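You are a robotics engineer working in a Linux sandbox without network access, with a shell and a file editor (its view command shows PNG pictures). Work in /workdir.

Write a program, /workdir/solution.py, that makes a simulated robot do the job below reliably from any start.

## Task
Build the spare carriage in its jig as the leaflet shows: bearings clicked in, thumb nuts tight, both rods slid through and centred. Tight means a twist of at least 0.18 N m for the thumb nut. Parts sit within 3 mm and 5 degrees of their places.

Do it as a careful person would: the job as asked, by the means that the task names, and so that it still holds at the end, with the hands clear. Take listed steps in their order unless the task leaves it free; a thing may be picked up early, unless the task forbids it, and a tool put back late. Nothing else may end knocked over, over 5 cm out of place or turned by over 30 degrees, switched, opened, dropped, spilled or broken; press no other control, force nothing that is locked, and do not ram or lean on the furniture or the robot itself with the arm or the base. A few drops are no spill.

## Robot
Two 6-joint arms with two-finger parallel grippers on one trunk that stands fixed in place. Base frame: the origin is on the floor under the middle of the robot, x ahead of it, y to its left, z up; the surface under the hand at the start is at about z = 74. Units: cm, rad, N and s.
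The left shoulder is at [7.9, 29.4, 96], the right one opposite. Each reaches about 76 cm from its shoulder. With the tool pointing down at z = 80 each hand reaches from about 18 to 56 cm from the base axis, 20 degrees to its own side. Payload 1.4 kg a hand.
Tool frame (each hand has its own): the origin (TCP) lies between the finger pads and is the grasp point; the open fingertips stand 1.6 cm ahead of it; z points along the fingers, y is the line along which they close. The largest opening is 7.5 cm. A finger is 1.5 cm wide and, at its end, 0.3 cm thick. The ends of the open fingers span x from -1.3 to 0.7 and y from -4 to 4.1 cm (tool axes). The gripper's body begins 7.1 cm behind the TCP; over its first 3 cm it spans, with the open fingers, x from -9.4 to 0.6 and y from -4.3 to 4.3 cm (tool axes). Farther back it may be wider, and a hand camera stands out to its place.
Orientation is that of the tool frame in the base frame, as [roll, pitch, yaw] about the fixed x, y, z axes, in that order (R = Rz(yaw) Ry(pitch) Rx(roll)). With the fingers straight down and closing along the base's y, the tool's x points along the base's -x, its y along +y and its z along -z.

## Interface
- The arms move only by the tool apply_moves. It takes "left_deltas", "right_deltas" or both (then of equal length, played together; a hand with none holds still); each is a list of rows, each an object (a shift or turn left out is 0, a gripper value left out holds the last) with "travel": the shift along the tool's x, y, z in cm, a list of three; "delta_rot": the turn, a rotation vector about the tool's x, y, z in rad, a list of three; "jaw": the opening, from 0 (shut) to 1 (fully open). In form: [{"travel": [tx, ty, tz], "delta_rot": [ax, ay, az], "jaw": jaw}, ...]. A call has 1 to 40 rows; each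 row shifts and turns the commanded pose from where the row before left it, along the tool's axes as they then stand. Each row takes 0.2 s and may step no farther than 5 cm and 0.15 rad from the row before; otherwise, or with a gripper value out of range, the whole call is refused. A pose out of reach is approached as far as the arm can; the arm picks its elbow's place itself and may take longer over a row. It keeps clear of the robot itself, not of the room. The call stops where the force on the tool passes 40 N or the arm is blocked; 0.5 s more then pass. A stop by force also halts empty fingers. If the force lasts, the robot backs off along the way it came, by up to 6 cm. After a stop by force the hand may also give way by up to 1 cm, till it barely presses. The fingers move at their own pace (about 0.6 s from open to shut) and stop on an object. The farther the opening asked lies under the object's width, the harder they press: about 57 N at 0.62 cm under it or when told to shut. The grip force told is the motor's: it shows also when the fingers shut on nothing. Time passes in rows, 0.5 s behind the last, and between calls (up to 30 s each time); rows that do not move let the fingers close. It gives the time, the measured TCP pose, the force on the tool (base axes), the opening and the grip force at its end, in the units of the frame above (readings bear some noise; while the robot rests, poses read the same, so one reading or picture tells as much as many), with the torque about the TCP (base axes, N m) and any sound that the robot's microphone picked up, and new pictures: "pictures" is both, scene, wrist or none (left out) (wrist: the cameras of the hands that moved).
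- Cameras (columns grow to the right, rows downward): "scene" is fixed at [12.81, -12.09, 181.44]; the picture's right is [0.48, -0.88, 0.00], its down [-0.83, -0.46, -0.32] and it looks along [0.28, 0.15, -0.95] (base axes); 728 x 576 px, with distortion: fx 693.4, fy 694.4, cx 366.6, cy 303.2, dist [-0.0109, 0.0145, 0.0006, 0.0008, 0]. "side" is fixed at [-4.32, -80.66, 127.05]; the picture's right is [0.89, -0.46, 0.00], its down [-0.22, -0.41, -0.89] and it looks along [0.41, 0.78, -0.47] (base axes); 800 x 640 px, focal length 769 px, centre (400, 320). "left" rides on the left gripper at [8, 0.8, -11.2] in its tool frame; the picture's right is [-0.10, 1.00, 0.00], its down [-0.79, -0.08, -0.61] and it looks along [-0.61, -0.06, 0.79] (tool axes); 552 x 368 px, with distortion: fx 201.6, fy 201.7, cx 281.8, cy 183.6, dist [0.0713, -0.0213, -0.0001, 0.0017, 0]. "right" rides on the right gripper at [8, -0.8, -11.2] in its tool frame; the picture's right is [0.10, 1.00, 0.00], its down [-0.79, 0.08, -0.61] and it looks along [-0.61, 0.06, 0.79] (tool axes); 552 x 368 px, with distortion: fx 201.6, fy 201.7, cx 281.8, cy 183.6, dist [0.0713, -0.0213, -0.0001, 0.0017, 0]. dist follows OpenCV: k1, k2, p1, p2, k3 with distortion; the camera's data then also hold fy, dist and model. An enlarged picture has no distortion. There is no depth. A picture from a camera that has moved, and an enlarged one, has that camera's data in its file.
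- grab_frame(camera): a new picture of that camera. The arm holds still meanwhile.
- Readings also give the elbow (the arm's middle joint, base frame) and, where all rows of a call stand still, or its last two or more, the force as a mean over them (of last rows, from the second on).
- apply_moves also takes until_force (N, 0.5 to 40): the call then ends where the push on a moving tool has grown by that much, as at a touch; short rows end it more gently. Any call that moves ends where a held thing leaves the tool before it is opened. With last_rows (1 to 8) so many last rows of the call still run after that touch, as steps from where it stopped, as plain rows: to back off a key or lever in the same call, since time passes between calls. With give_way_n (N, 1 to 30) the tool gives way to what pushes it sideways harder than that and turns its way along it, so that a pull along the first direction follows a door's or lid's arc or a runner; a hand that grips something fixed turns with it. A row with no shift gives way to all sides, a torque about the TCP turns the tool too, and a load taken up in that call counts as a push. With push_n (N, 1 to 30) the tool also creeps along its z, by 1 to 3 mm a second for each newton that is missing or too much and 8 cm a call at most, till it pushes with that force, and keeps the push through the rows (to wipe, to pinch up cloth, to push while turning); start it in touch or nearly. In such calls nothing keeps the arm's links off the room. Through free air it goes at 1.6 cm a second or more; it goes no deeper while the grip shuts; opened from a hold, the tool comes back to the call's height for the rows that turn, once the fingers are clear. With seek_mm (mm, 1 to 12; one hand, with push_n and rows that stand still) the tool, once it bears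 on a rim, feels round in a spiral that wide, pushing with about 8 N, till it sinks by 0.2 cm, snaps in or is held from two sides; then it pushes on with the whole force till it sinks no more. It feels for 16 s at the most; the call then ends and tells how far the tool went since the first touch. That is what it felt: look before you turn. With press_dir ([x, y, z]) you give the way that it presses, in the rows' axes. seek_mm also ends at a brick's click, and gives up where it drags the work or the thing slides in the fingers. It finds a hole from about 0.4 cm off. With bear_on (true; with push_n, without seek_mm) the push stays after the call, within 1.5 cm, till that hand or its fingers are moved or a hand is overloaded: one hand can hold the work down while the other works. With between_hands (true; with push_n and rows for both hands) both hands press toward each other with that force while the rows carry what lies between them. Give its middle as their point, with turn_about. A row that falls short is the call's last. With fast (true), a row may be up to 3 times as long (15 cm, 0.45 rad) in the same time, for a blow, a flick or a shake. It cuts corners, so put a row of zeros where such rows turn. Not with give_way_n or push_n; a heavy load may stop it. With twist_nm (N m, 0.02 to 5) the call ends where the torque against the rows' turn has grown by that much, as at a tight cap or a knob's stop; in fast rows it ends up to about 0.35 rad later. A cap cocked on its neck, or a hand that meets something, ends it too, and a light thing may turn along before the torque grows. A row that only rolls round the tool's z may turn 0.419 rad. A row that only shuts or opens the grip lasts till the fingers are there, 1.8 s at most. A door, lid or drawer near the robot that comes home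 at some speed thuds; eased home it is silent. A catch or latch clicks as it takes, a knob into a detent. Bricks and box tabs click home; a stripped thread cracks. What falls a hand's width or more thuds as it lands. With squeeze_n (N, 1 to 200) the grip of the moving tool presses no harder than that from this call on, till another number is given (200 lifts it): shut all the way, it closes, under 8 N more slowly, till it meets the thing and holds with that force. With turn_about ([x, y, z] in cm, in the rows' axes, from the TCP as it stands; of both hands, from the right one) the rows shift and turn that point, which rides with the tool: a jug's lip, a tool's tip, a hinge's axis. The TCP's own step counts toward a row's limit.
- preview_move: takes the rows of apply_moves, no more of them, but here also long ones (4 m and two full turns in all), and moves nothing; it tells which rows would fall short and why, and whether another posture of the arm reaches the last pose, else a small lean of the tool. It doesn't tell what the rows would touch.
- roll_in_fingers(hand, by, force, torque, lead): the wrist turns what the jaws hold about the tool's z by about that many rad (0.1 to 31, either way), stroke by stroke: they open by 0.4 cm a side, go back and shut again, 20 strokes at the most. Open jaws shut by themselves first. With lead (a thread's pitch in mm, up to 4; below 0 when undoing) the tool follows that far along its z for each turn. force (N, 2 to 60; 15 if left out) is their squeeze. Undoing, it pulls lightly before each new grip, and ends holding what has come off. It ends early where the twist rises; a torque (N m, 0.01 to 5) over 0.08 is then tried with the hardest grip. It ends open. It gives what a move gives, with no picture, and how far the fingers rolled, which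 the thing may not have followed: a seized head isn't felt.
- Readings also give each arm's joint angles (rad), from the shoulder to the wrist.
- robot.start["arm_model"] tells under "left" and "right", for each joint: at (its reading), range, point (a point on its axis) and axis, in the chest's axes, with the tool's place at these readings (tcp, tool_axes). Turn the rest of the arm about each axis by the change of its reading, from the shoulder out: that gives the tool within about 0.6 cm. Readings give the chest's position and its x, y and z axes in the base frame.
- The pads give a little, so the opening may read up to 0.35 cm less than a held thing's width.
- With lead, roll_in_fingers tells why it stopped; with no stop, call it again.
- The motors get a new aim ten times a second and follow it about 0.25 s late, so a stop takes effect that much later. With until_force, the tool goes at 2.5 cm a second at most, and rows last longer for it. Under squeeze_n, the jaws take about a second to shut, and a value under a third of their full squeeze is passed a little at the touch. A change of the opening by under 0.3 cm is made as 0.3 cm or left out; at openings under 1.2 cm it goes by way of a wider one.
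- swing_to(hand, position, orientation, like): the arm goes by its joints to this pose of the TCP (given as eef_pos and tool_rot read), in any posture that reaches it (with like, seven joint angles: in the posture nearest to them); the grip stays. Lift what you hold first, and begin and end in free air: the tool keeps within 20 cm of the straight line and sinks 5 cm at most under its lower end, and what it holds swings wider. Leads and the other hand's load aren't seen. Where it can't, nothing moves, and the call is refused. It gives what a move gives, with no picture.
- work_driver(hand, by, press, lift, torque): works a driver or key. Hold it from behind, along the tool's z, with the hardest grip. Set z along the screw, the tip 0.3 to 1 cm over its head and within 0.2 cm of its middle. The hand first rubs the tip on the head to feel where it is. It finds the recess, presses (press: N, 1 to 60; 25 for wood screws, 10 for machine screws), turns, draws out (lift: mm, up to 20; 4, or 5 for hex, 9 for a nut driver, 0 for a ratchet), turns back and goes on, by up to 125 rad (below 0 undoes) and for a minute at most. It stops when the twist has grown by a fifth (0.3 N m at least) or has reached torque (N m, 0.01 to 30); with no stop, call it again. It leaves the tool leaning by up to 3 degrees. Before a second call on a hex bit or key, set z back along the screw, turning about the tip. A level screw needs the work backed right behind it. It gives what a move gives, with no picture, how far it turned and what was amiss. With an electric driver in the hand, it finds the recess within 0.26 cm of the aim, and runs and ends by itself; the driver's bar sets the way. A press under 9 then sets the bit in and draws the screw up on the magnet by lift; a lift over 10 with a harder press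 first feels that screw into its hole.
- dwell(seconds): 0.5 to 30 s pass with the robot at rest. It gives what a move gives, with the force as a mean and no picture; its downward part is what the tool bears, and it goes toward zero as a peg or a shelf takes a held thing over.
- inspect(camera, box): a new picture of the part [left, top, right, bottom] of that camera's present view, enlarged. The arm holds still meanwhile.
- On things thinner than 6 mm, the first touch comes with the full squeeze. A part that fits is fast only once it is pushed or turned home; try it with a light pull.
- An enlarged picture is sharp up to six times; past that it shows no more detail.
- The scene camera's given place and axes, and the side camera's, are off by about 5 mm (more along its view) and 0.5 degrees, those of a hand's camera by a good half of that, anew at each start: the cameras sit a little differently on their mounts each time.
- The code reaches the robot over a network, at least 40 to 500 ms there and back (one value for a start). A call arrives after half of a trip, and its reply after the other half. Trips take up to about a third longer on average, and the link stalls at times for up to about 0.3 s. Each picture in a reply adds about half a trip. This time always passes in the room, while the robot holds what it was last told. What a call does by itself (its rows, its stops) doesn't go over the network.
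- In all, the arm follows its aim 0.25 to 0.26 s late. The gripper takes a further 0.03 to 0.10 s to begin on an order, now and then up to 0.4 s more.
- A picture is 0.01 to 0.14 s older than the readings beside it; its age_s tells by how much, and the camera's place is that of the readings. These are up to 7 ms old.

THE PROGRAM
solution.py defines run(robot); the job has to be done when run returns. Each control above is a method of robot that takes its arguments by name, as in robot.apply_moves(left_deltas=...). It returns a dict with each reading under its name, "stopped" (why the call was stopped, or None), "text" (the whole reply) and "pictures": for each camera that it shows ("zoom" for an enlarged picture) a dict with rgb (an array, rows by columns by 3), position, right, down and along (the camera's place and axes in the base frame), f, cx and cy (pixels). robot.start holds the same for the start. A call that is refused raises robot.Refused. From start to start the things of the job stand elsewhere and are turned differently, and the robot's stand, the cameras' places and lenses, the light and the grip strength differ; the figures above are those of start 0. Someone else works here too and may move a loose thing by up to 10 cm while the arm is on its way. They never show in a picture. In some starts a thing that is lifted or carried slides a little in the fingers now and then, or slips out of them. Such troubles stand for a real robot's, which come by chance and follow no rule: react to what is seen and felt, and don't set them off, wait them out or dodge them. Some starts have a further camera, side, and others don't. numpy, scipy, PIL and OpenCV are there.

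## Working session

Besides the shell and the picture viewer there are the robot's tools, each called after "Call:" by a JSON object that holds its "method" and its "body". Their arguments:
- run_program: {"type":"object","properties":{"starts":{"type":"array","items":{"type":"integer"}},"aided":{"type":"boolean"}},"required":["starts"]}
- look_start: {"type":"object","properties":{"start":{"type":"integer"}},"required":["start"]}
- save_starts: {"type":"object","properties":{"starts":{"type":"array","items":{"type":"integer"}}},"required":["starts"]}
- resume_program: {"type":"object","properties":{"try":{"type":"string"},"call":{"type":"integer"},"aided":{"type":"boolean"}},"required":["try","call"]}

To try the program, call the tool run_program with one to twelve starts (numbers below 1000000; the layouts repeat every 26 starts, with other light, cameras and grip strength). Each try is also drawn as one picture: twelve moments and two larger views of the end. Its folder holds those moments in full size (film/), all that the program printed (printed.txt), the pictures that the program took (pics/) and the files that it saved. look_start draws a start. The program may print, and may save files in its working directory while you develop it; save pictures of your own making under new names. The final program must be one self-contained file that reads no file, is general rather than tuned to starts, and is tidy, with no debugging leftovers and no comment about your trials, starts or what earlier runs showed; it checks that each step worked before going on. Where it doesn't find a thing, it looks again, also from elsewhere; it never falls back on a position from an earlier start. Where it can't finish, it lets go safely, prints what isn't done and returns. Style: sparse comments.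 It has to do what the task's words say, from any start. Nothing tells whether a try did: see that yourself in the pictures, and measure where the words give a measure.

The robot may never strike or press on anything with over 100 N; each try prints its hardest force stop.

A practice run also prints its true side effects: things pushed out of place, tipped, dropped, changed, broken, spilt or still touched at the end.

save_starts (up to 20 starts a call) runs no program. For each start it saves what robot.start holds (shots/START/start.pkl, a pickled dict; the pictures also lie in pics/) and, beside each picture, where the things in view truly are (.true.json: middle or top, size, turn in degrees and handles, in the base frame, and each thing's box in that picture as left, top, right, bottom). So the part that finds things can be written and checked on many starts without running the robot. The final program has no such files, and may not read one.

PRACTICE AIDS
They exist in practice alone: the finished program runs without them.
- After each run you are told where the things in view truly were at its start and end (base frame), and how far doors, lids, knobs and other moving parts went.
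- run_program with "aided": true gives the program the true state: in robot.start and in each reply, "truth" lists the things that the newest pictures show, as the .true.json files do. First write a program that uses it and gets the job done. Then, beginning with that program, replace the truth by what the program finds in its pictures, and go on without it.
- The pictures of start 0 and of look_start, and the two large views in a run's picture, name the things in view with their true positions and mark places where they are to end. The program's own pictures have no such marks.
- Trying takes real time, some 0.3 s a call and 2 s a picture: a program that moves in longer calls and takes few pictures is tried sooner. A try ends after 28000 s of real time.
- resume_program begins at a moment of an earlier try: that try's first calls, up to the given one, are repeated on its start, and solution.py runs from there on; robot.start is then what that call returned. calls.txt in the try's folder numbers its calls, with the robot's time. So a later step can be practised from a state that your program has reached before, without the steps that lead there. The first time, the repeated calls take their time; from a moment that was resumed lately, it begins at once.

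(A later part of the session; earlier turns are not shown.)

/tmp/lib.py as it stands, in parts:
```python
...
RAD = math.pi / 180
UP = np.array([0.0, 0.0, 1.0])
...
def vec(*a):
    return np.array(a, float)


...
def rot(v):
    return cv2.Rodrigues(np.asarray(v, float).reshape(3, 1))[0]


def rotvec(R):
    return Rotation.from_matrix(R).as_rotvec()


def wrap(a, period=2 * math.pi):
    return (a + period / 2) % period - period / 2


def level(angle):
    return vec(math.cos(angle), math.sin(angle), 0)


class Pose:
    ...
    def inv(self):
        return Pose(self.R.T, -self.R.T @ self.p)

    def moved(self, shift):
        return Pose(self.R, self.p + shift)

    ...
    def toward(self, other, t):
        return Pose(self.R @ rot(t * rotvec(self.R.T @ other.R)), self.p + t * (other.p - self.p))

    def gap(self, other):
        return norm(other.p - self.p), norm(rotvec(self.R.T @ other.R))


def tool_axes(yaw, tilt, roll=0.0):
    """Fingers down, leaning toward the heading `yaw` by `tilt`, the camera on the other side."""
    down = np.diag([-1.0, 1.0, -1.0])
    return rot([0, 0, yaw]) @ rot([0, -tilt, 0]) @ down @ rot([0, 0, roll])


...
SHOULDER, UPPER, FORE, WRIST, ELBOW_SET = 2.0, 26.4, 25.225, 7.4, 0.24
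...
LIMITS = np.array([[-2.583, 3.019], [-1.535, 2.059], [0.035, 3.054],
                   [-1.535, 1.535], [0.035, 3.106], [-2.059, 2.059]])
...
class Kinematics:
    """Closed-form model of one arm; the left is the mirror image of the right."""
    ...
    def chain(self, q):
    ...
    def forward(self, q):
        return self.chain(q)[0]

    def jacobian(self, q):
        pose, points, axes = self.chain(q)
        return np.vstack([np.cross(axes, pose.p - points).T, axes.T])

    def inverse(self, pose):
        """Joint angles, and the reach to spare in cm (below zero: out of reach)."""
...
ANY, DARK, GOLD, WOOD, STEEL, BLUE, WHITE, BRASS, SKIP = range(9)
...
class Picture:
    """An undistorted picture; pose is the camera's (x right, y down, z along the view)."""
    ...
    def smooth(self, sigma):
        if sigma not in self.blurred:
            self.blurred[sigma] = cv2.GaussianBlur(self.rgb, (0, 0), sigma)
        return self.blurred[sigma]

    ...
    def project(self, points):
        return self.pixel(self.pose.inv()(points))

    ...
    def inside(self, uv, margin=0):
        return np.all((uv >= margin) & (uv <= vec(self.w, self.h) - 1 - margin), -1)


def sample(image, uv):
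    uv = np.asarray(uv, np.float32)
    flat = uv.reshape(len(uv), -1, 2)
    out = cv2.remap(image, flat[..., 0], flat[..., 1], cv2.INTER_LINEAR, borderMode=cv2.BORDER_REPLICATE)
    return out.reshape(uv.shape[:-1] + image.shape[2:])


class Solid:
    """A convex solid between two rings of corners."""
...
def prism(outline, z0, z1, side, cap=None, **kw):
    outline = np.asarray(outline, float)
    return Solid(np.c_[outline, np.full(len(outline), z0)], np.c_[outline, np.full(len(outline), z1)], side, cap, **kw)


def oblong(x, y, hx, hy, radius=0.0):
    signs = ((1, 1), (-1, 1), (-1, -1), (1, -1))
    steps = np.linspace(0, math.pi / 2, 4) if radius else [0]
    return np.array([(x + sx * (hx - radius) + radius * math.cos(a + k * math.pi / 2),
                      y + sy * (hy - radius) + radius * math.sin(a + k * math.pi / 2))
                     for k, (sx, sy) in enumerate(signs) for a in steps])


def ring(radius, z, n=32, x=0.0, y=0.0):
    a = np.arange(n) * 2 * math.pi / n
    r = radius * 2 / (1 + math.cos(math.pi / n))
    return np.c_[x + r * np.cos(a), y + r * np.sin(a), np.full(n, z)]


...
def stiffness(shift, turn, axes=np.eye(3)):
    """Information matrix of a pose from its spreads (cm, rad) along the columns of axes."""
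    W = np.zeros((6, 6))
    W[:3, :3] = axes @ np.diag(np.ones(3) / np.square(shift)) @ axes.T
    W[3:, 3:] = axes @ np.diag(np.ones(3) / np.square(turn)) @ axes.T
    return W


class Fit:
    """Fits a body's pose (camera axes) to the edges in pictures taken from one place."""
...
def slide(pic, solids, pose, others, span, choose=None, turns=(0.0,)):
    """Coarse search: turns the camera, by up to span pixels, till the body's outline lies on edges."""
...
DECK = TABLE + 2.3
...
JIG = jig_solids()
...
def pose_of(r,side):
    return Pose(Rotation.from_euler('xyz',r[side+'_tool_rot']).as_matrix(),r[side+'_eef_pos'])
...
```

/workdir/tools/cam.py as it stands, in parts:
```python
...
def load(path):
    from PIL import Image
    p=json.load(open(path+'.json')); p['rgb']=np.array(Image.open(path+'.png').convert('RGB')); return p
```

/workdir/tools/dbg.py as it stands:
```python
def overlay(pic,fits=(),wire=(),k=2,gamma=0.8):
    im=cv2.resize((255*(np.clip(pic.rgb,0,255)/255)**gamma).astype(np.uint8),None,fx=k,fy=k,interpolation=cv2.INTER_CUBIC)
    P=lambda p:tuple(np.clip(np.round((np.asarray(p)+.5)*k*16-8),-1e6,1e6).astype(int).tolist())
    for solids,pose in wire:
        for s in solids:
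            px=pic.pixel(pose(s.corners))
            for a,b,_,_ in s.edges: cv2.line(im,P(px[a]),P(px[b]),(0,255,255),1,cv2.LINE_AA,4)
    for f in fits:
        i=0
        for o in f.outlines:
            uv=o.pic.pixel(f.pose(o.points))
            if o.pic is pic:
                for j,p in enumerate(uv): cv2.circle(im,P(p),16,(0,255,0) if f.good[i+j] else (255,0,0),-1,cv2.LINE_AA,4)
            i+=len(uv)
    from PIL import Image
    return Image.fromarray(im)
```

```bash
cd /workdir; cat >> src/c_models.py <<'E'

# Gripper in tool axes. A finger's sections: z, x of its back, y of its inner and its outer face.
OPENING, FRONT = 7.5, 0.6
SECTIONS = [(1.49, -0.65, -0.02, 0.24), (-1.14, -2.81, 0.03, 0.71), (-4.5, -6.44, 0.45, 2.11)]


def finger_solids(width):
    solids = []
    for s in (1, -1):
        rings = [np.array([(x, s * (width / 2 + y), z) for x, y in
                           ((FRONT, inner), (FRONT, outer), (back, outer), (back, inner))])
                 for z, back, inner, outer in SECTIONS]
        solids += [Solid(a, b, DARK) for a, b in zip(rings, rings[1:])]
    return solids + [prism(oblong(-4.4, 0, 5.1, max(4.3, width / 2 + 2.8)), -8.7, -4.5, SKIP)]
E
cat > src/d_arm.py <<'E'


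# ---------------------------------------------------------------- one arm

GAINS = vec(80, 80, 80, 10, 10, 10)                      # N m per rad
DRAG = vec(0.008, 0.026, 0.015, 0.024, 0.013, 0.013)     # how far friction holds a joint back
GRAIN = vec(0.0008, 0.001, 0.0012, 0.0015, 0.002, 0.004)  # smaller steps are not made
# Spreads of what the motors' readings miss: joint offsets, sag under weight, the stand's place.
UNKNOWN = np.r_[0.03, 0.025, 0.025, 0.04, 0.04, 0.05, 0.01, 0.01, 0.02, 0.02, 2.0, 2.0, 0.7]


def twist(a, b):
    """The shift and turn that take pose a to pose b."""
    return np.r_[b.p - a.p, rotvec(b.R @ a.R.T)]


class Arm:
    """Commands joint angles through the tool's rows, ahead of the joints by their friction."""

    def __init__(self, robot, side):
        self.robot, self.side, self.sign = robot, side, 1 if side == "left" else -1
        points = robot.start["arm_model"][side]["point"]
        self.kin = Kinematics(side, vec(*points[0][:2], points[1][2]) + np.round(robot.start["chest position"], 1))
        self.lens = robot.start["pictures"][side]
        self.read(robot.start)
        self.mount = self.eye = self.reading.inv() @ Picture(self.lens).pose
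        self.looks = 1
        self.errors, self.spread = np.zeros(len(UNKNOWN)), np.diag(UNKNOWN ** 2)
        self.drag, self.way = np.array([DRAG, 0 * DRAG, -DRAG]), np.zeros(6, int)
        self.jaw, self.held = OPENING, None
        self.resume()

    def read(self, reply):
        self.reading = Pose(Rotation.from_euler("xyz", reply[self.side + "_tool_rot"]).as_matrix(),
                            reply[self.side + "_eef_pos"])
        self.q = np.delete(reply[self.side + "_joint angles"], 2).astype(float)
        self.take(self.reading, 0.035, 0.0018)
        self.width, self.grip = reply[self.side + "_grip_width"], reply[self.side + "_grasp_force"]
        self.stopped = reply["stopped"]
        self.sounds = " ".join(line for line in reply["text"].split("\n") if "sound" in line or "microphone" in line)

    def take(self, pose, shift, turn):
        J, W = self.kin.jacobian(self.q), stiffness(shift, turn)
        self.q = self.q + np.linalg.solve(J.T @ W @ J + np.eye(6) / 0.002 ** 2,
                                          J.T @ W @ twist(self.kin.forward(self.q), pose))

    def resume(self):
        """Makes the commanded pose known again; the hand must be in free air."""
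        self.aim, here = self.q.copy(), self.kin.forward(self.q)
        self.read(self.robot.swing_to(hand=self.side, position=here.p.tolist(),
                                      orientation=Rotation.from_matrix(here.R).as_euler("xyz").tolist()))
        self.way, self.known = np.zeros(6, int), True

    def bend(self, q, errors):
        pose, points, axes = self.kin.chain(q)
        masses = np.array([points[2], points[3], pose([-4.4, 0, -12])])
        weight = [np.cross(axes[j], masses[min(j - 1, 2):] - points[j])[:, 2].sum() for j in range(1, 5)]
        return errors[:6] + np.r_[0, errors[6:10] * weight / vec(60, 40, 12, 5), 0]

    def pose(self, q=None, errors=None):
        q, errors = self.q if q is None else q, self.errors if errors is None else errors
        return self.kin.forward(q + self.bend(q, errors)).moved(errors[10:])

    def solve(self, pose):
        """Joint readings at which the tool truly has this pose, and the room left to the arm's limits."""
        bent, reach = self.kin.inverse(pose.moved(-self.errors[10:]))
        q = bent - self.bend(bent, self.errors)
        straight = (UPPER + FORE) * (1 - math.cos(max(0.0, q[2] - ELBOW_SET) / 2))
        return q, min(reach, straight, 10 * float(np.min(np.minimum(q - LIMITS[:, 0], LIMITS[:, 1] - q))))

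    def send(self, aims, jaw=None, **options):
        """Runs through these commanded joint angles, a row for each."""
        self.jaw = self.jaw if jaw is None else jaw
        steps, last = [], self.aim
        for aim in aims:
            shift, turn = self.kin.forward(last).gap(self.kin.forward(aim))
            n = max(1, math.ceil(max(shift / 4.6, turn / 0.14)))
            steps += [last + (aim - last) * (i + 1) / n for i in range(n)]
            last = aim
        for first in range(0, len(steps), 40):
            poses = [self.kin.forward(q) for q in [self.aim] + steps[first:first + 40]]
            rows = [{"travel": d.p.tolist(), "delta_rot": rotvec(d.R).tolist(), "jaw": self.jaw / OPENING}
                    for d in (a.inv() @ b for a, b in zip(poses, poses[1:]))]
            self.read(self.robot.apply_moves(**{self.side + "_deltas": rows}, **options))
            self.aim = steps[first + len(rows) - 1]
            if self.stopped:
                self.aim, self.known = self.q.copy(), False
                return False
        return True

    def lead(self, goals):
        """Commands that bring the joints through these angles, and the joints that then move last."""
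        aims, aim, at, fresh = [], self.aim, self.q, np.zeros(6, bool)
        for goal in goals:
            moves = np.abs(goal - at) > GRAIN
            self.way = np.where(moves, np.sign(goal - at), self.way).astype(int)
            at, fresh = np.where(moves, goal, at), fresh | moves
            aim = np.where(moves, goal + self.drag[1 - self.way, np.arange(6)], aim)
            aims.append(aim)
        return aims, fresh

    def glide(self, goals, jaw=None, free=True, rest=2):
        aims, fresh = self.lead(goals)
        done = self.send(aims + aims[-1:] * rest, jaw)
        if done and free and self.known:
            for j in np.flatnonzero(fresh):
                behind = np.clip(self.aim[j] - self.q[j] - self.way[j] * DRAG[j], -0.03, 0.03) + self.way[j] * DRAG[j]
                self.drag[1 - self.way[j], j] += 0.6 * (behind - self.drag[1 - self.way[j], j])
        return done

    def sweep(self, a, b, step=3.5, turn=0.11):
        """Joint angles evenly from a to b."""
        shift, angle = self.kin.forward(a).gap(self.kin.forward(b))
        n = max(1, math.ceil(max(shift / step, angle / turn, np.abs(b - a).max() / 0.15)))
        return [a + (b - a) * (i + 1) / n for i in range(n)]

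    def line(self, a, b, step=1.0, turn=0.08):
        """Joint angles along the straight way between two poses."""
        shift, angle = a.gap(b)
        n = max(1, math.ceil(max(shift / step, angle / turn)))
        return [self.solve(a.toward(b, (i + 1) / n))[0] for i in range(n)]

    def camera(self):
        return self.pose() @ self.eye

    def box(self, points, least=1.0):
        """The part of the camera's view that holds these points."""
        lens, local = self.lens, self.camera().inv()(points)
        n = local[:, :2] / np.maximum(local[:, 2:], 1)
        r = np.minimum(np.sum(n * n, 1, keepdims=True), 2.5)
        uv = lens["f"] * n * (1 + lens["dist"][0] * r + lens["dist"][1] * r * r) + [lens["cx"], lens["cy"]]
        size = vec(*lens["rgb"].shape[1::-1])
        lo, hi = np.clip(uv.min(0), 0, size), np.clip(uv.max(0), 0, size)
        half = size / 2 * np.clip(((hi - lo) / size).max(), 1 / 6, 1 / least)
        middle = np.clip((lo + hi) / 2, half, size - half)
        return np.r_[middle - half, middle + half]

    def look(self, box):
        data = self.robot.inspect(camera=self.side, box=np.round(box).astype(int).tolist())["pictures"]["zoom"]
        pic = Picture(data)
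        self.looks += 1
        self.mount = self.mount.toward(self.reading.inv() @ pic.pose, 1 / max(self.looks, 12))
        self.take(pic.pose @ self.mount.inv(), 0.008, 0.0004)
        pic.pose = self.camera()
        return pic

    def fingers(self):
        """The gripper as the camera sees it."""
        return finger_solids(self.width), self.eye.inv()

    def find_fingers(self):
        """Measures where the camera sits on the gripper."""
        solids, nominal = finger_solids(self.width), self.mount.inv()
        pic = self.look(self.box(self.pose()(np.vstack([s.corners for s in solids[:4]]))))
        fit = Fit([pic], solids, slide(pic, solids, nominal, (), 25), stiffness(0.3, 0.003), prior=nominal)
        if fit.support > 0.7:
            self.eye = fit.pose.inv()
        return fit.support > 0.7

    def expect(self, place):
        """A fixed thing's pose before the camera, its change with the arm's errors, and its spread."""
        seen = lambda errors: (self.pose(errors=errors) @ self.eye).inv() @ place
        pose = seen(self.errors)
        H = np.array([twist(pose, seen(self.errors + d)) for d in 1e-4 * np.eye(len(UNKNOWN))]).T / 1e-4
        return pose, H, H @ self.spread @ H.T

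    def learn(self, place, fit):
        """Corrects the arm's model by a fitted view of a thing whose place is known."""
        noise = np.linalg.inv(fit.information) + np.linalg.inv(stiffness(0.15, 0.004))
        before = self.errors
        for _ in range(2):
            pose, H, spread = self.expect(place)
            gain = self.spread @ H.T @ np.linalg.inv(spread + noise)
            self.errors = before + gain @ (twist(pose, fit.pose) + H @ (self.errors - before))
        self.spread = self.spread - gain @ H @ self.spread
E
cat > src/e_find.py <<'E'


# ---------------------------------------------------------------- finding things

def top_view(pic, z, cell, area=(18, -60, 90, 60)):
    """The picture as seen from above on one level; rows run along x, columns along y."""
    x, y = np.meshgrid(np.arange(area[0], area[2], cell), np.arange(area[1], area[3], cell), indexing="ij")
    points = np.stack([x, y, np.full_like(x, z)], -1)
    uv = pic.project(points)
    return sample(pic.smooth(0.8), uv), points, pic.inside(uv, 1) & (pic.pose.inv()(points)[..., 2] > 3)


def find_jig(pic, others):
    """Searches a picture for four dark clips on a yellow plate; gives the best fit."""
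    cell = 0.4
    view, points, seen = top_view(pic, DECK + 0.3, cell)
    warm = np.clip((view[..., 0] - view[..., 2]) / 50, 0, 1) * np.clip((view[..., 0] - view[..., 1] + 12) / 20, 0, 1)
    warm = (warm * seen).astype(np.float32)
    u, v = np.meshgrid(*[np.arange(-24, 25) * cell] * 2, indexing="ij")
    found = []
    for yaw in np.arange(-90, 90, 10) * RAD:
        for scale in (0.88, 1.0, 1.13):
            x, y = (np.abs(u * math.cos(a) + v * math.sin(a)) / scale for a in (yaw, yaw + math.pi / 2))
            clips = (np.abs(x - 4.2) < 1.0) & (np.abs(y - 3.6) < 1.4)
            plate = (x < 7) & (y < 7.5) & ~((np.abs(x - 4.2) < 1.5) & (np.abs(y - 3.6) < 2.0))
            score = cv2.filter2D(warm, -1, (plate / plate.sum() - clips / clips.sum()).astype(np.float32))
            i = np.unravel_index(score.argmax(), score.shape)
            found.append((score[i], yaw, scale, vec(*points[i][:2], DECK)))
    best = None
    for _, yaw, scale, place in sorted(found, key=lambda f: -f[0])[:6]:
        pose = pic.pose.inv() @ Pose(rot(yaw * UP), place)
        pose = slide(pic, JIG, Pose(pose.R, pose.p / scale), others, 12, turns=np.arange(-2, 3) * 0.04)
        fit = Fit([pic], JIG, pose, stiffness(3, 0.08), others, reaches=(10, 7, 4, 2.5))
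        if best is None or fit.support * min(fit.count, 150) > best.support * min(best.count, 150):
            best = fit
    return best
E
cat > exp/e5.py <<'E'
def run(robot):
    log=[]
    try: main(robot,log)
    finally: pickle.dump(log,open('log.pkl','wb'))
def main(robot,log):
    arms=[Arm(robot,s) for s in('right','left')]
    def keep(tag,a,pic,**k):
        log.append(dict(tag=tag,side=a.side,q=a.q.copy(),way=a.way.copy(),aim=a.aim.copy(),width=a.width,eye=(a.eye.R,a.eye.p),rgb=pic.rgb.astype(np.uint8),f=pic.f,c=pic.c,pose=(pic.pose.R,pic.pose.p),errors=a.errors.copy(),**k))
    def go(a,T,jaw=None):
        q,room=a.solve(T)
        if room<0.3: return False
        a.glide(a.sweep(a.q,q),jaw); e=twist(T,a.pose()); log.append(dict(tag='go',side=a.side,e=e,drag=a.drag.copy(),way=a.way.copy(),lag=a.aim-a.q)); return True
    jig=None
    for a in arms:
        ok=a.find_fingers(); print(a.side,ok,(a.mount.inv()@a.eye).p)
    def sight(a,pic,tag):
        pose,H,S=a.expect(jig); others=[a.fingers()]
        sd=math.sqrt(max(np.linalg.eigvalsh(S[:2,:2])))
        span=int(np.clip(pic.f/pose.p[2]*(2.5*sd+.6),12,120))
        p=slide(pic,JIG,pose,others,span,turns=np.arange(-2,3)*0.035 if sd>1 else (0.,))
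        fit=Fit([pic],JIG,p,np.linalg.inv(4*S+np.linalg.inv(stiffness(.5,.015))),others,prior=pose,reaches=(10,7,4,2.5))
        d=twist(pose,fit.pose); good=fit.support>.6 and fit.count>60
        print(a.side,tag,'sd %.2f sup %.2f n %d'%(sd,fit.support,fit.count),np.round(d[:3],2),np.round(d[3:]/RAD,1))
        keep(tag,a,pic,fit=(fit.pose.R,fit.pose.p,fit.information,fit.support,fit.count))
        if good: a.learn(jig,fit)
    ring_=lambda:jig(ring(11.5,-1,8))
    for a in arms:
        y=22 if a.side=='left' else -15
        go(a,Pose(tool_axes(0,0),[36,y,101]),0)
        for box in([20,0,296,184],[256,0,532,184]): keep('near',a,a.look(box))
        go(a,Pose(tool_axes(0,15*RAD),[50,y,101]))
        for box in([20,0,296,184],[256,0,532,184]): keep('far',a,a.look(box))
        if jig is None:
            go(a,Pose(tool_axes(0,10*RAD),[44,-10,98]))
            pic=a.look([115,0,437,215]); fit=find_jig(pic,[a.fingers()]); keep('jig',a,pic)
            W=pic.pose@fit.pose; print('jig',fit.support,fit.count,W.p,rotvec(W.R)/RAD)
            jig=Pose(rot(wrap(math.atan2(W.R[1,0],W.R[0,0]),math.pi)*UP),vec(*W.p[:2],DECK))
            if (W.R.T@jig.R)[0,0]<0: fit.pose=fit.pose@Pose(rot(math.pi*UP))
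            a.learn(jig,fit)
        else: sight(a,a.look(a.box(ring_())),'first')
        rng=np.random.default_rng(int(abs(robot.start['left_eef_pos'][0])*100)); n=0
        for _ in range(200):
            yaw=rng.uniform(-60,60)*RAD-a.sign*0.4; tilt=rng.uniform(0,45)*RAD; h=rng.uniform(8,16)
            p=jig.p+h*UP+level(yaw)*(h*math.tan(tilt*.5)*-1+rng.uniform(-3,2))+[0,a.sign*rng.uniform(0,8 if a.sign<0 else 18),0]
            if go(a,Pose(tool_axes(yaw,tilt),p)):
                sight(a,a.look(a.box(ring_())),'cal'); n+=1
                if n==7: break
        print(a.errors, a.drag[[0,2]])
        a.glide(a.sweep(a.q,a.solve(Pose(tool_axes(0,0),[30,a.sign*30,101]))[0]))
    log.append(dict(tag='world',jig=(jig.R,jig.p)))
E
cat src/*.py exp/h0.py exp/e5.py > solution.py; cat src/*.py exp/h0.py tools/refine.py tools/dbg.py > /tmp/lib.py; cat > /tmp/t.py <<'E'
exec(open('/tmp/lib.py').read())
import glob
for f in sorted(glob.glob('shots/*/start.pkl'))[:14]:
    r=pickle.load(open(f,'rb')); pic=Picture(r['pictures']['right']); t=time.time()
    fit=find_jig(pic,[(finger_solids(7.5),pic.pose.inv()@pose_of(r,'right'))]); W=pic.pose@fit.pose
    print(f,round(fit.support,2),fit.count,W.p,rotvec(W.R)/RAD,round(time.time()-t,1))
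E
python3 /tmp/t.py
```

```text
shots/0/start.pkl 0.86 190 [ 48.578 -11.223  76.769] [-1.055  0.211 -0.255] 0.5
shots/1/start.pkl 0.84 125 [ 57.449 -15.856  75.017] [ 0.2    2.019 -1.601] 0.5
shots/10/start.pkl 0.17 176 [46.108 29.598 72.577] [ 4.222 -0.152 -2.596] 0.5
shots/107/start.pkl 0.78 101 [53.205 -5.044 77.212] [-1.223 -0.951  2.156] 0.5
shots/11/start.pkl 0.28 127 [44.647 24.67  69.448] [-2.048 -1.658 -1.356] 0.6
shots/12/start.pkl 0.8 130 [51.829 -6.174 73.214] [-2.262  4.468  2.347] 0.6
shots/13/start.pkl 0.34 133 [45.147  2.235 74.302] [-0.206 -0.003  1.949] 0.6
shots/134/start.pkl 0.21 173 [37.938 23.428 70.5  ] [-3.283  1.276 -4.644] 0.5
shots/14/start.pkl 0.26 130 [47.159  9.903 74.054] [ 5.887  2.163 -2.095] 0.5
shots/15/start.pkl 0.76 174 [47.824 -0.013 75.539] [ 0.194  3.011 -0.8  ] 0.5
shots/16/start.pkl 0.18 206 [37.556 25.729 71.629] [ 0.962 -1.119 -9.609] 0.5
shots/161/start.pkl 0.77 117 [53.914 -6.323 77.444] [ 2.408 -1.212  1.746] 0.5
shots/17/start.pkl 0.88 159 [48.476 -0.406 76.417] [-0.935 -0.38  -0.362] 0.5
shots/18/start.pkl 0.25 181 [42.89  11.12  72.308] [1.097 0.378 1.478] 0.4
```

Call:
{"method": "run_program", "body": {"starts": [1040,1041,1042,1043,1044,1045,1046,1047,1048,1049,1050,1051]}}

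```text
start 1040: the program ran to its end; ended at 64 s after 47 calls; force stops 0; side effects: none; picture: runs/010_start1040/film.png
truly, at the start (base frame, cm): belt idler middle [59.3, 20.2, 74.7], turned -139.0 degrees; belt idler middle [37.8, 21.5, 74.7], turned -111.0 degrees; belt idler middle [56.9, 30.8, 74.7], turned -175.0 degrees; belt idler middle [27.3, 9.9, 74.7], turned -167.0 degrees; spacer middle [62.5, 12.4, 75.0], turned 130.0 degrees; spacer middle [58.0, -12.4, 75.0], turned -106.0 degrees; guide rod middle [35.5, -33.2, 76.0], turned -74.0 degrees; guide rod middle [39.8, -32.0, 76.0], turned -74.0 degrees; cover plate middle [36.6, 0.0, 75.6], turned -102.0 degrees; linear bearing middle [41.6, 30.7, 74.7], turned 147.0 degrees; linear bearing middle [29.8, -4.2, 74.7], turned -97.0 degrees; linear bearing middle [35.4, -14.5, 74.7], turned 53.0 degrees; linear bearing middle [43.7, 1.2, 74.7], turned 151.0 degrees; thumb nut middle [30.2, 26.4, 74.6], turned 30.0 degrees; thumb nut middle [66.7, 19.2, 74.6], turned -27.0 degrees; plate rest middle [36.6, 0.0, 74.7], turned -102.0 degrees
truly, at the end (base frame, cm): belt idler middle [59.3, 20.2, 74.7], turned -139.0 degrees; belt idler middle [37.8, 21.5, 74.7], turned -111.0 degrees; belt idler middle [56.9, 30.8, 74.7], turned -175.0 degrees; belt idler middle [27.3, 9.9, 74.7], turned -167.0 degrees; spacer middle [62.5, 12.4, 75.0], turned 130.0 degrees; spacer middle [58.0, -12.4, 75.0], turned -106.0 degrees; guide rod middle [35.5, -33.2, 76.0], turned -74.0 degrees; guide rod middle [39.8, -32.0, 76.0], turned -74.0 degrees; cover plate middle [36.6, 0.0, 75.6], turned -102.0 degrees; linear bearing middle [41.6, 30.7, 74.7], turned 147.0 degrees; linear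 bearing middle [29.8, -4.2, 74.7], turned -97.0 degrees; linear bearing middle [35.4, -14.5, 74.7], turned 53.0 degrees; linear bearing middle [43.7, 1.2, 74.7], turned 151.0 degrees; thumb nut middle [30.2, 26.4, 74.6], turned 30.0 degrees; thumb nut middle [66.7, 19.2, 74.6], turned -27.0 degrees; rod rest middle [37.6, -32.6, 75.0], turned -74.0 degrees
right True [-0.112 -0.238 -0.077]
left True [ 0.048 -0.171  0.352]
jig 0.872093023255814 516 [ 48.644 -10.682  76.415] [-1.144 -0.029 -0.282]
right cal sd 0.46 sup 0.98 n 674 [ 0.38  0.19 -0.28] [-0.5  0.1  0.7]
right cal sd 0.31 sup 0.94 n 890 [ 0.3  -0.1   0.22] [-0.4  0.3  0.4]
right cal sd 0.14 sup 0.96 n 663 [ 0.08  0.17 -0.13] [0.  0.2 0. ]
right cal sd 0.12 sup 0.96 n 1001 [-0.05 -0.05  0.02] [0.3 0.2 0.1]
right cal sd 0.11 sup 0.98 n 792 [ 0.15  0.08 -0.03] [-0.1 -0.3  0.2]
right cal sd 0.09 sup 0.95 n 839 [ 0.03 -0.03  0.1 ] [-0.3  0.1  0. ]
right cal sd 0.08 sup 0.84 n 977 [0.07 0.08 0.16] [-0.3 -0.1 -0. ]
[-0.02  -0.002 -0.002  0.001 -0.023 -0.018  0.003 -0.    -0.014  0.     0.024 -0.202 -0.372] [[ 0.003  0.027  0.013  0.028  0.022  0.014]
 [-0.007 -0.031 -0.025 -0.02  -0.021 -0.016]]
left first sd 3.34 sup 0.99 n 797 [ 1.78 -2.39 -0.75] [-0.5 -1.3  3.7]
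left cal sd 0.68 sup 0.91 n 811 [-0.04  0.59  0.66] [-0.4 -0.3  0.5]
left cal sd 0.25 sup 0.91 n 791 [-0.02  0.08 -0.32] [ 0.7 -0.4 -0.1]
left cal sd 0.13 sup 0.98 n 924 [ 0.2  -0.02 -0.01] [0.1 0.3 0. ]
left cal sd 0.22 sup 0.97 n 773 [ 0.02  0.37 -0.15] [ 0.1 -0.1  0.1]
left cal sd 0.13 sup 0.95 n 805 [-0.12  0.24  0.16] [-0.3 -0.1 -0.2]
left cal sd 0.09 sup 0.95 n 877 [0.27 0.14 0.21] [ 0.2  0.2 -0.2]
left cal sd 0.12 sup 0.93 n 1065 [0.13 0.29 0.01] [ 0.3 -0.1 -0. ]
[ 0.001 -0.012  0.002  0.002 -0.022  0.069 -0.002 -0.003 -0.019 -0.011  0.659 -0.023 -0.293] [[ 0.002  0.025  0.015  0.022  0.015  0.012]
 [-0.008 -0.033 -0.022 -0.021 -0.015 -0.016]]

start 1041: the program ran to its end; ended at 53 s after 47 calls; force stops 0; side effects: none; picture: runs/010_start1041/film.png
truly, at the start (base frame, cm): belt idler middle [62.5, -1.8, 74.7], turned -18.0 degrees; belt idler middle [42.7, 12.9, 74.7], turned -90.0 degrees; belt idler middle [48.9, 18.5, 74.7], turned 154.0 degrees; belt idler middle [38.2, 0.8, 74.7], turned -109.0 degrees; spacer middle [71.2, 21.7, 75.0], turned -76.0 degrees; spacer middle [58.6, 10.5, 75.8], turned -173.0 degrees; guide rod middle [52.4, -43.3, 76.0], turned -65.0 degrees; guide rod middle [56.3, -41.5, 76.0], turned -65.0 degrees; cover plate middle [46.7, 2.1, 75.6], turned -98.0 degrees; linear bearing middle [48.2, 14.5, 74.7], turned -102.0 degrees; linear bearing middle [46.3, -18.4, 74.7], turned 33.0 degrees; linear bearing middle [40.3, 7.3, 74.7], turned 30.0 degrees; linear bearing middle [39.0, -8.3, 74.7], turned -14.0 degrees; thumb nut middle [66.7, 17.1, 75.4], turned 22.0 degrees; thumb nut middle [72.2, 14.1, 74.6], turned -16.0 degrees; carriage base middle [58.2, -15.0, 77.8], turned -90.0 degrees
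truly, at the end (base frame, cm): belt idler middle [62.5, -1.8, 74.7], turned -18.0 degrees; belt idler middle [42.7, 12.9, 74.7], turned -90.0 degrees; belt idler middle [48.9, 18.5, 74.7], turned 154.0 degrees; belt idler middle [38.2, 0.8, 74.7], turned -109.0 degrees; spacer middle [71.2, 21.7, 75.0], turned -76.0 degrees; spacer middle [58.6, 10.5, 75.8], turned -173.0 degrees; guide rod middle [52.4, -43.3, 76.0], turned -65.0 degrees; guide rod middle [56.3, -41.5, 76.0], turned -65.0 degrees; cover plate middle [46.7, 2.1, 75.6], turned -98.0 degrees; linear bearing middle [48.2, 14.5, 74.7], turned -102.0 degrees; linear bearing middle [46.3, -18.4, 74.7], turned 33.0 degrees; linear bearing middle [40.3, 7.3, 74.7], turned 30.0 degrees; linear bearing middle [39.0, -8.3, 74.7], turned -14.0 degrees; thumb nut middle [66.7, 17.1, 75.4], turned 22.0 degrees; thumb nut middle [72.2, 14.1, 74.6], turned -16.0 degrees; rod rest middle [54.4, -42.4, 75.0], turned -65.0 degrees
right True [-0.177  0.12   0.426]
left True [0.079 0.372 0.12 ]
jig 0.9217002237136466 447 [ 57.359 -15.745  75.702] [-0.111  2.389 -1.9  ]
right cal sd 0.50 sup 0.95 n 892 [0.45 0.31 0.32] [-0.4  0.1  0.5]
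right cal sd 0.38 sup 0.93 n 905 [ 0.14 -0.28 -0.06] [0.6 0.3 0.4]
right cal sd 0.28 sup 0.96 n 887 [0.11 0.1  0.25] [-0.1  0.1 -0.1]
right cal sd 0.14 sup 0.97 n 953 [-0.18 -0.08 -0.06] [ 0.1 -0.  -0.1]
right cal sd 0.08 sup 0.95 n 961 [ 0.22 -0.04  0.11] [0.1 0.2 0. ]
right cal sd 0.08 sup 0.96 n 971 [-0.06  0.06 -0.08] [ 0.   0.1 -0. ]
right cal sd 0.08 sup 0.94 n 823 [0.18 0.07 0.01] [ 0.  -0.   0.1]
[-0.025 -0.007  0.001 -0.035  0.01  -0.028 -0.002 -0.001 -0.01  -0.001 -2.185  0.876 -0.001] [[ 0.004  0.022  0.008  0.028  0.016  0.013]
 [-0.005 -0.027 -0.026 -0.016 -0.014 -0.018]]
left first sd 3.68 sup 0.99 n 862 [ 0.17 -1.12 -1.28] [ 1.8 -1.7 -0. ]
left cal sd 0.40 sup 0.88 n 819 [0.13 0.54 1.03] [0.2 0.3 0.3]
left cal sd 0.15 sup 0.94 n 941 [-0.05  0.11 -0.01] [ 0.  -0.2 -0.3]
left cal sd 0.14 sup 0.92 n 928 [-0.17  0.12  0.03] [ 0.  -0.2 -0.1]
left cal sd 0.12 sup 0.96 n 878 [-0.09  0.04 -0.01] [0.4 0.1 0.1]
left cal sd 0.15 sup 0.99 n 905 [-0.06  0.32  0.03] [-0.6 -0.3 -0.1]
left cal sd 0.13 sup 0.97 n 816 [0.08 0.3  0.04] [-0.5  0.1  0.3]
left cal sd 0.16 sup 0.95 n 858 [0.05 0.21 0.14] [-0.4  0.   0.3]
[ 0.032 -0.025  0.    -0.032  0.039  0.046 -0.01  -0.008 -0.011  0.001 -0.345  0.382  0.103] [[ 0.002  0.028  0.013  0.024  0.02   0.014]
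 [-0.007 -0.036 -0.025 -0.019 -0.022 -0.017]]

start 1042: the program ran to its end; ended at 63 s after 47 calls; force stops 0; side effects: none; picture: runs/010_start1042/film.png
truly, at the start (base frame, cm): belt idler middle [48.4, -0.5, 74.7], turned 151.0 degrees; belt idler middle [42.0, 11.4, 75.5], turned -88.0 degrees; belt idler middle [36.9, -10.3, 74.7], turned -161.0 degrees; belt idler middle [39.1, -1.4, 74.7], turned -166.0 degrees; spacer middle [73.5, 3.1, 75.0], turned 63.0 degrees; spacer middle [33.3, -10.3, 75.0], turned -7.0 degrees; guide rod middle [41.8, -39.0, 76.0], turned -94.0 degrees; guide rod middle [46.1, -39.3, 76.0], turned -94.0 degrees; cover plate middle [33.3, 6.5, 75.6], turned -92.0 degrees; linear bearing middle [33.6, -6.0, 74.7], turned -89.0 degrees; linear bearing middle [33.3, 15.8, 74.7], turned 68.0 degrees; linear bearing middle [60.1, 1.8, 74.7], turned -55.0 degrees; linear bearing middle [37.5, -22.4, 74.7], turned 73.0 degrees; thumb nut middle [61.0, 15.0, 74.6], turned 5.0 degrees; thumb nut middle [46.3, 12.6, 75.4], turned 126.0 degrees; carriage base middle [48.2, -15.0, 77.8], turned -90.0 degrees
truly, at the end (base frame, cm): belt idler middle [48.4, -0.5, 74.7], turned 151.0 degrees; belt idler middle [42.0, 11.4, 75.5], turned -88.0 degrees; belt idler middle [36.9, -10.3, 74.7], turned -161.0 degrees; belt idler middle [39.1, -1.4, 74.7], turned -166.0 degrees; spacer middle [73.5, 3.1, 75.0], turned 63.0 degrees; spacer middle [33.3, -10.3, 75.0], turned -7.0 degrees; guide rod middle [41.8, -39.0, 76.0], turned -94.0 degrees; guide rod middle [46.1, -39.3, 76.0], turned -94.0 degrees; cover plate middle [33.3, 6.5, 75.6], turned -92.0 degrees; linear bearing middle [33.6, -6.0, 74.7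], turned -89.0 degrees; linear bearing middle [33.3, 15.8, 74.7], turned 68.0 degrees; linear bearing middle [60.1, 1.8, 74.7], turned -55.0 degrees; linear bearing middle [37.5, -22.4, 74.7], turned 73.0 degrees; thumb nut middle [61.0, 15.0, 74.6], turned 5.0 degrees; thumb nut middle [46.3, 12.6, 75.4], turned 126.0 degrees; rod rest middle [43.9, -39.2, 75.0], turned -94.0 degrees
right True [-0.266  0.054  0.194]
left True [ 0.158 -0.177 -0.411]
jig 0.9052044609665427 538 [ 47.599 -14.768  76.087] [ 0.773  1.7   -0.966]
right cal sd 0.44 sup 0.96 n 681 [-0.24  0.04  0.05] [-0.1  0.1  0.1]
right cal sd 0.12 sup 0.93 n 872 [ 0.19 -0.01  0.13] [ 0.2  0.  -0. ]
right cal sd 0.14 sup 0.93 n 933 [-0.07  0.04  0.1 ] [ 0.  -0.  -0.1]
right cal sd 0.22 sup 0.91 n 1027 [-0.22  0.03  0.11] [-0.2 -0.1  0.2]
right cal sd 0.10 sup 0.90 n 945 [0.05 0.02 0.01] [-0.1  0.1  0.2]
right cal sd 0.09 sup 0.97 n 791 [ 0.02 -0.06  0.01] [-0.  -0.1 -0. ]
right cal sd 0.09 sup 0.97 n 803 [0.09 0.05 0.03] [ 0.2 -0.  -0.2]
[-0.009 -0.004  0.009 -0.02   0.022 -0.012  0.003 -0.    -0.012  0.002 -1.192  0.868 -0.074] [[ 0.01   0.028  0.015  0.016  0.016  0.02 ]
 [-0.008 -0.024 -0.023 -0.022 -0.014 -0.016]]
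left first sd 3.44 sup 1.00 n 617 [-1.66  3.66  0.68] [-1.3 -0.  -5.1]
left cal sd 0.41 sup 0.94 n 911 [-0.17  0.87  0.3 ] [-0.3 -0.3 -0.8]
left cal sd 0.25 sup 0.95 n 886 [-0.46  0.54 -0.05] [ 0.4 -0.9 -0.7]
left cal sd 0.18 sup 0.94 n 1035 [-0.29  0.11 -0.17] [ 0.4 -0.5 -0.1]
left cal sd 0.11 sup 0.89 n 904 [-0.15  0.38 -0.17] [ 0.2 -0.3 -0.2]
left cal sd 0.20 sup 0.96 n 940 [-0.05  0.09 -0.17] [-0.1 -0.1 -0.4]
left cal sd 0.13 sup 0.94 n 883 [0.1  0.16 0.01] [-0.1  0.   0.5]
left cal sd 0.07 sup 0.94 n 943 [ 0.06  0.15 -0.08] [ 0.1 -0.3 -0.4]
[ 0.023 -0.018  0.006  0.008  0.066 -0.046 -0.009 -0.012 -0.019  0.023  0.36  -0.117  0.284] [[ 0.003  0.028  0.019  0.02   0.017  0.013]
 [-0.006 -0.036 -0.027 -0.024 -0.015 -0.013]]

start 1043: the program ran to its end; ended at 59 s after 47 calls; force stops 0; side effects: none; picture: runs/010_start1043/film.png
truly, at the start (base frame, cm): belt idler middle [36.1, 29.4, 74.7], turned 98.0 degrees; belt idler middle [44.3, 8.9, 74.7], turned 162.0 degrees; belt idler middle [36.4, 16.7, 74.7], turned -147.0 degrees; belt idler middle [36.4, -15.1, 74.7], turned 174.0 degrees; spacer middle [48.3, 35.6, 75.0], turned -178.0 degrees; spacer middle [61.8, 7.5, 75.0], turned 131.0 degrees; guide rod middle [45.8, -25.1, 76.0], turned -124.0 degrees; guide rod middle [49.4, -27.6, 76.0], turned -124.0 degrees; cover plate middle [36.5, 4.1, 75.6], turned -105.0 degrees; linear bearing middle [68.0, 19.7, 74.7], turned -95.0 degrees; linear bearing middle [66.3, 0.0, 74.7], turned 131.0 degrees; linear bearing middle [62.2, 38.0, 74.7], turned 16.0 degrees; linear bearing middle [55.7, 6.9, 74.7], turned 1.0 degrees; thumb nut middle [41.9, 26.0, 74.6], turned 134.0 degrees; thumb nut middle [55.1, 22.4, 75.4], turned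 -31.0 degrees; plate rest middle [36.5, 4.1, 74.7], turned -105.0 degrees
truly, at the end (base frame, cm): belt idler middle [36.1, 29.4, 74.7], turned 98.0 degrees; belt idler middle [44.3, 8.9, 74.7], turned 162.0 degrees; belt idler middle [36.4, 16.7, 74.7], turned -147.0 degrees; belt idler middle [36.4, -15.1, 74.7], turned 174.0 degrees; spacer middle [48.3, 35.6, 75.0], turned -178.0 degrees; spacer middle [61.8, 7.5, 75.0], turned 131.0 degrees; guide rod middle [45.8, -25.1, 76.0], turned -124.0 degrees; guide rod middle [49.4, -27.6, 76.0], turned -124.0 degrees; cover plate middle [36.5, 4.1, 75.6], turned -105.0 degrees; linear bearing middle [68.0, 19.7, 74.7], turned -95.0 degrees; linear bearing middle [66.3, 0.0, 74.7], turned 131.0 degrees; linear bearing middle [62.2, 38.0, 74.7], turned 16.0 degrees; linear bearing middle [55.7, 6.9, 74.7], turned 1.0 degrees; thumb nut middle [41.9, 26.0, 74.6], turned 134.0 degrees; thumb nut middle [55.1, 22.4, 75.4], turned -31.0 degrees; rod rest middle [47.6, -26.3, 75.0], turned -124.0 degrees
right True [-0.02   0.001 -0.131]
left True [ 0.247 -0.066  0.52 ]
jig 0.8898876404494382 445 [53.561 -5.653 76.275] [-1.892 -0.067  1.828]
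right cal sd 0.32 sup 0.90 n 1055 [ 0.22 -0.08 -0.17] [-0.3 -0.3 -0.3]
right cal sd 0.28 sup 0.96 n 840 [-0.25  0.03  0.17] [-0.5 -0.6 -0.3]
right cal sd 0.10 sup 0.91 n 1002 [ 0.07 -0.06 -0.12] [ 0.2 -0.  -0.1]
right cal sd 0.23 sup 0.95 n 841 [-0.08  0.07  0.19] [-0.6 -0.2 -0.5]
right cal sd 0.10 sup 0.95 n 936 [0.13 0.1  0.21] [-0.   0.1 -0.2]
right cal sd 0.11 sup 0.96 n 880 [ 0.11 -0.01  0.07] [ 0.1  0.1 -0.1]
right cal sd 0.09 sup 0.97 n 921 [-0.11  0.02 -0.01] [-0.1 -0.2 -0. ]
[ 0.023  0.003 -0.    -0.01  -0.031  0.027  0.     0.    -0.015 -0.001  0.783 -2.55   0.005] [[ 0.004  0.025  0.012  0.024  0.012  0.014]
 [-0.007 -0.026 -0.021 -0.023 -0.019 -0.016]]
left first sd 3.30 sup 0.98 n 993 [1.17 1.31 1.75] [-2.5  1.   0.1]
left cal sd 0.58 sup 0.98 n 847 [-1.52  0.32 -0.09] [-0.3 -0.9 -0.5]
left cal sd 0.28 sup 0.95 n 800 [ 0.2   0.13 -0.05] [-0.1  0.4  0.1]
left cal sd 0.10 sup 0.98 n 822 [-0.16 -0.06  0.  ] [ 0.2 -0.1  0.1]
left cal sd 0.16 sup 0.97 n 845 [-0.25 -0.   -0.61] [ 1.3 -0.6 -0.3]
left cal sd 0.11 sup 0.98 n 922 [-0.03  0.16 -0.06] [ 0.6 -0.1 -0. ]
left cal sd 0.10 sup 0.89 n 1010 [0.25 0.16 0.1 ] [ 0.1  0.  -0.3]
left cal sd 0.08 sup 0.95 n 878 [-0.   -0.07 -0.04] [0.2 0.  0. ]
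[-0.046 -0.015  0.006  0.033 -0.025 -0.051 -0.003 -0.006 -0.019  0.003  0.076 -2.45  -0.255] [[ 0.004  0.022  0.016  0.023  0.018  0.011]
 [-0.007 -0.029 -0.023 -0.026 -0.02  -0.012]]

start 1044: the program ran to its end; ended at 71 s after 47 calls; force stops 0; side effects: none; picture: runs/010_start1044/film.png
truly, at the start (base frame, cm): belt idler middle [59.4, 30.8, 74.7], turned -122.0 degrees; belt idler middle [47.4, 11.7, 74.7], turned -128.0 degrees; belt idler middle [43.7, -13.5, 74.7], turned -160.0 degrees; belt idler middle [37.0, 7.6, 74.7], turned -101.0 degrees; spacer middle [71.3, 32.6, 75.0], turned -147.0 degrees; spacer middle [29.3, -6.6, 75.0], turned 95.0 degrees; guide rod middle [32.3, -25.5, 76.0], turned -72.0 degrees; guide rod middle [36.5, -24.1, 76.0], turned -72.0 degrees; cover plate middle [34.2, 17.0, 75.6], turned -90.0 degrees; linear bearing middle [47.9, 33.8, 75.5], turned 36.0 degrees; linear bearing middle [38.1, 20.6, 74.7], turned 109.0 degrees; linear bearing middle [27.3, 14.7, 74.7], turned -62.0 degrees; linear bearing middle [29.6, -0.9, 74.7], turned -64.0 degrees; thumb nut middle [45.6, 24.0, 75.4], turned 56.0 degrees; thumb nut middle [41.3, 11.7, 74.6], turned -9.0 degrees; plate rest middle [34.2, 17.0, 74.7], turned -90.0 degrees
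truly, at the end (base frame, cm): belt idler middle [59.4, 30.8, 74.7], turned -122.0 degrees; belt idler middle [47.4, 11.7, 74.7], turned -128.0 degrees; belt idler middle [43.7, -13.5, 74.7], turned -160.0 degrees; belt idler middle [37.0, 7.6, 74.7], turned -101.0 degrees; spacer middle [71.3, 32.6, 75.0], turned -147.0 degrees; spacer middle [29.3, -6.6, 75.0], turned 95.0 degrees; guide rod middle [32.3, -25.5, 76.0], turned -72.0 degrees; guide rod middle [36.5, -24.1, 76.0], turned -72.0 degrees; cover plate middle [34.2, 17.0, 75.6], turned -90.0 degrees; linear bearing middle [47.9, 33.8, 75.5], turned 36.0 degrees; linear bearing middle [38.1, 20.6, 74.7], turned 109.0 degrees; linear bearing middle [27.3, 14.7, 74.7], turned -62.0 degrees; linear bearing middle [29.6, -0.9, 74.7], turned -64.0 degrees; thumb nut middle [45.6, 24.0, 75.4], turned 56.0 degrees; thumb nut middle [41.3, 11.7, 74.6], turned -9.0 degrees; rod rest middle [34.4, -24.8, 75.0], turned -72.0 degrees
right True [ 0.379  0.108 -0.637]
left True [-0.257 -0.039  0.066]
jig 0.8819875776397516 483 [49.099  0.545 76.499] [ 1.951 -0.717 -2.257]
right cal sd 0.34 sup 0.94 n 883 [0.37 0.36 0.17] [0.1 0.3 0.8]
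right cal sd 0.15 sup 0.96 n 795 [ 0.32 -0.09 -0.09] [-0.2  0.3  0.1]
right cal sd 0.25 sup 0.93 n 947 [-0.   -0.03 -0.28] [ 0.2 -0.1 -0.3]
right cal sd 0.23 sup 0.98 n 786 [ 0.22  0.33 -0.16] [-0.3  0.2  0.6]
right cal sd 0.15 sup 0.94 n 879 [ 0.14 -0.03  0.  ] [-0.  -0.   0.4]
right cal sd 0.15 sup 0.89 n 988 [ 0.16 -0.11  0.02] [ 0.1 -0.1  0.2]
right cal sd 0.06 sup 0.94 n 863 [ 0.01 -0.06 -0.07] [0.1 0.1 0.2]
[-0.033 -0.001  0.011  0.013  0.017 -0.038  0.004 -0.001 -0.011 -0.005  0.225  2.301 -0.041] [[ 0.006  0.028  0.011  0.024  0.016  0.013]
 [-0.004 -0.028 -0.025 -0.021 -0.014 -0.014]]
left first sd 3.11 sup 0.98 n 794 [-0.53 -0.31 -0.4 ] [-1.1  0.9 -0.8]
left cal sd 0.38 sup 0.89 n 712 [-0.47 -0.02 -0.62] [0.7 0.1 0.3]
left cal sd 0.16 sup 0.99 n 918 [-0.3   0.3   0.13] [-0.5 -0.3 -0.3]
left cal sd 0.22 sup 0.97 n 763 [-0.23  0.57  0.05] [-0.3 -0.5  0. ]
left cal sd 0.25 sup 0.96 n 810 [ 0.09 -0.09  0.18] [-0.   0.4  0. ]
left cal sd 0.11 sup 0.98 n 707 [ 0.08  0.08 -0.16] [ 0.5 -0.3 -0.2]
left cal sd 0.10 sup 0.96 n 714 [ 0.14 -0.04 -0.15] [ 0.5 -0.1  0.1]
left cal sd 0.15 sup 0.96 n 948 [ 0.03 -0.12 -0.01] [ 0.1  0.2 -0.1]
[ 0.035 -0.019  0.014  0.018  0.01   0.016  0.    -0.004 -0.013  0.001  2.731  1.871 -0.358] [[ 0.007  0.028  0.016  0.024  0.016  0.015]
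 [-0.002 -0.029 -0.02  -0.03  -0.016 -0.012]]

start 1045: the program ran to its end; ended at 70 s after 47 calls; force stops 0; side effects: none; picture: runs/010_start1045/film.png
truly, at the start (base frame, cm): belt idler middle [50.9, 5.8, 75.5], turned 129.0 degrees; belt idler middle [36.7, -17.5, 74.7], turned 39.0 degrees; belt idler middle [61.2, 2.1, 74.7], turned 95.0 degrees; belt idler middle [43.1, 18.6, 74.7], turned 83.0 degrees; spacer middle [65.7, 3.3, 75.0], turned 79.0 degrees; spacer middle [36.3, 19.9, 75.0], turned 61.0 degrees; guide rod middle [46.7, -31.7, 76.0], turned -69.0 degrees; guide rod middle [50.8, -30.1, 76.0], turned -69.0 degrees; cover plate middle [40.2, 6.3, 75.6], turned -95.0 degrees; linear bearing middle [45.8, 2.0, 74.7], turned 100.0 degrees; linear bearing middle [32.2, 16.7, 74.7], turned 44.0 degrees; linear bearing middle [63.0, -7.3, 74.7], turned 170.0 degrees; linear bearing middle [36.4, -4.6, 74.7], turned -132.0 degrees; thumb nut middle [62.8, -2.0, 74.6], turned 165.0 degrees; thumb nut middle [61.3, 20.4, 75.2], turned -22.0 degrees; plate rest middle [40.2, 6.3, 74.7], turned -95.0 degrees
truly, at the end (base frame, cm): belt idler middle [50.9, 5.8, 75.5], turned 129.0 degrees; belt idler middle [36.7, -17.5, 74.7], turned 39.0 degrees; belt idler middle [61.2, 2.1, 74.7], turned 95.0 degrees; belt idler middle [43.1, 18.6, 74.7], turned 83.0 degrees; spacer middle [65.7, 3.3, 75.0], turned 79.0 degrees; spacer middle [36.3, 19.9, 75.0], turned 61.0 degrees; guide rod middle [46.7, -31.7, 76.0], turned -69.0 degrees; guide rod middle [50.8, -30.1, 76.0], turned -69.0 degrees; cover plate middle [40.2, 6.3, 75.6], turned -95.0 degrees; linear bearing middle [45.8, 2.0, 74.7], turned 100.0 degrees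; linear bearing middle [32.2, 16.7, 74.7], turned 44.0 degrees; linear bearing middle [63.0, -7.3, 74.7], turned 170.0 degrees; linear bearing middle [36.4, -4.6, 74.7], turned -132.0 degrees; thumb nut middle [62.8, -2.0, 74.6], turned 165.0 degrees; thumb nut middle [61.3, 20.4, 75.2], turned -22.0 degrees; rod rest middle [48.8, -30.9, 75.0], turned -69.0 degrees
right True [ 0.023 -0.268 -0.744]
left True [-0.231  0.154 -0.073]
jig 0.9258426966292135 445 [53.826 -7.273 77.073] [ 4.147 -1.907  2.262]
right cal sd 0.37 sup 0.97 n 961 [-0.05 -0.26 -0.62] [-0.2 -1.2 -2.3]
right cal sd 0.23 sup 0.88 n 941 [ 0.07  0.26 -0.03] [-0.3 -0.1 -0.1]
right cal sd 0.10 sup 0.93 n 830 [-0.1  -0.14 -0.02] [0.  0.  0.2]
right cal sd 0.16 sup 0.92 n 773 [0.05 0.09 0.08] [ 0.1  0.  -0.1]
right cal sd 0.14 sup 0.98 n 857 [ 0.    0.28 -0.1 ] [-0.2 -0.1  0.2]
right cal sd 0.08 sup 0.96 n 957 [ 0.08 -0.1  -0.  ] [-0.1 -0.1  0. ]
right cal sd 0.07 sup 0.93 n 962 [ 0.03  0.25 -0.05] [-0.1  0.1  0. ]
[ 0.049  0.004  0.003  0.071  0.05   0.044  0.004 -0.001 -0.016  0.002  3.032  1.182 -0.352] [[ 0.008  0.028  0.01   0.025  0.017  0.017]
 [-0.006 -0.032 -0.025 -0.023 -0.015 -0.016]]
left first sd 3.36 sup 0.99 n 927 [-2.58  1.06  0.98] [-1.5 -0.5  0.2]
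left cal sd 0.42 sup 0.98 n 1025 [-0.69  0.08 -0.46] [-0.2 -0.4 -0.2]
left cal sd 0.15 sup 0.99 n 952 [0.14 0.11 0.05] [ 0.2  0.  -0.3]
left cal sd 0.28 sup 0.96 n 719 [-0.32  0.35  0.22] [-0.2 -0.5 -0.1]
left cal sd 0.13 sup 0.86 n 852 [ 0.04  0.32 -0.08] [ 0.6  0.2 -0.3]
left cal sd 0.13 sup 0.97 n 843 [0.2  0.11 0.09] [-0.3  0.1  0.1]
left cal sd 0.11 sup 0.97 n 675 [ 0.13  0.15 -0.06] [-0.1  0.2  0.3]
left cal sd 0.11 sup 0.95 n 772 [-0.17  0.38  0.23] [-0.2  0.   0.4]
[-0.045 -0.013  0.004  0.018 -0.007 -0.033 -0.007 -0.003 -0.011 -0.02  -0.533  0.672 -0.034] [[ 0.007  0.03   0.011  0.03   0.018  0.017]
 [-0.005 -0.034 -0.033 -0.02  -0.019 -0.017]]

start 1046: the program ran to its end; ended at 56 s after 47 calls; force stops 0; side effects: none; picture: runs/010_start1046/film.png
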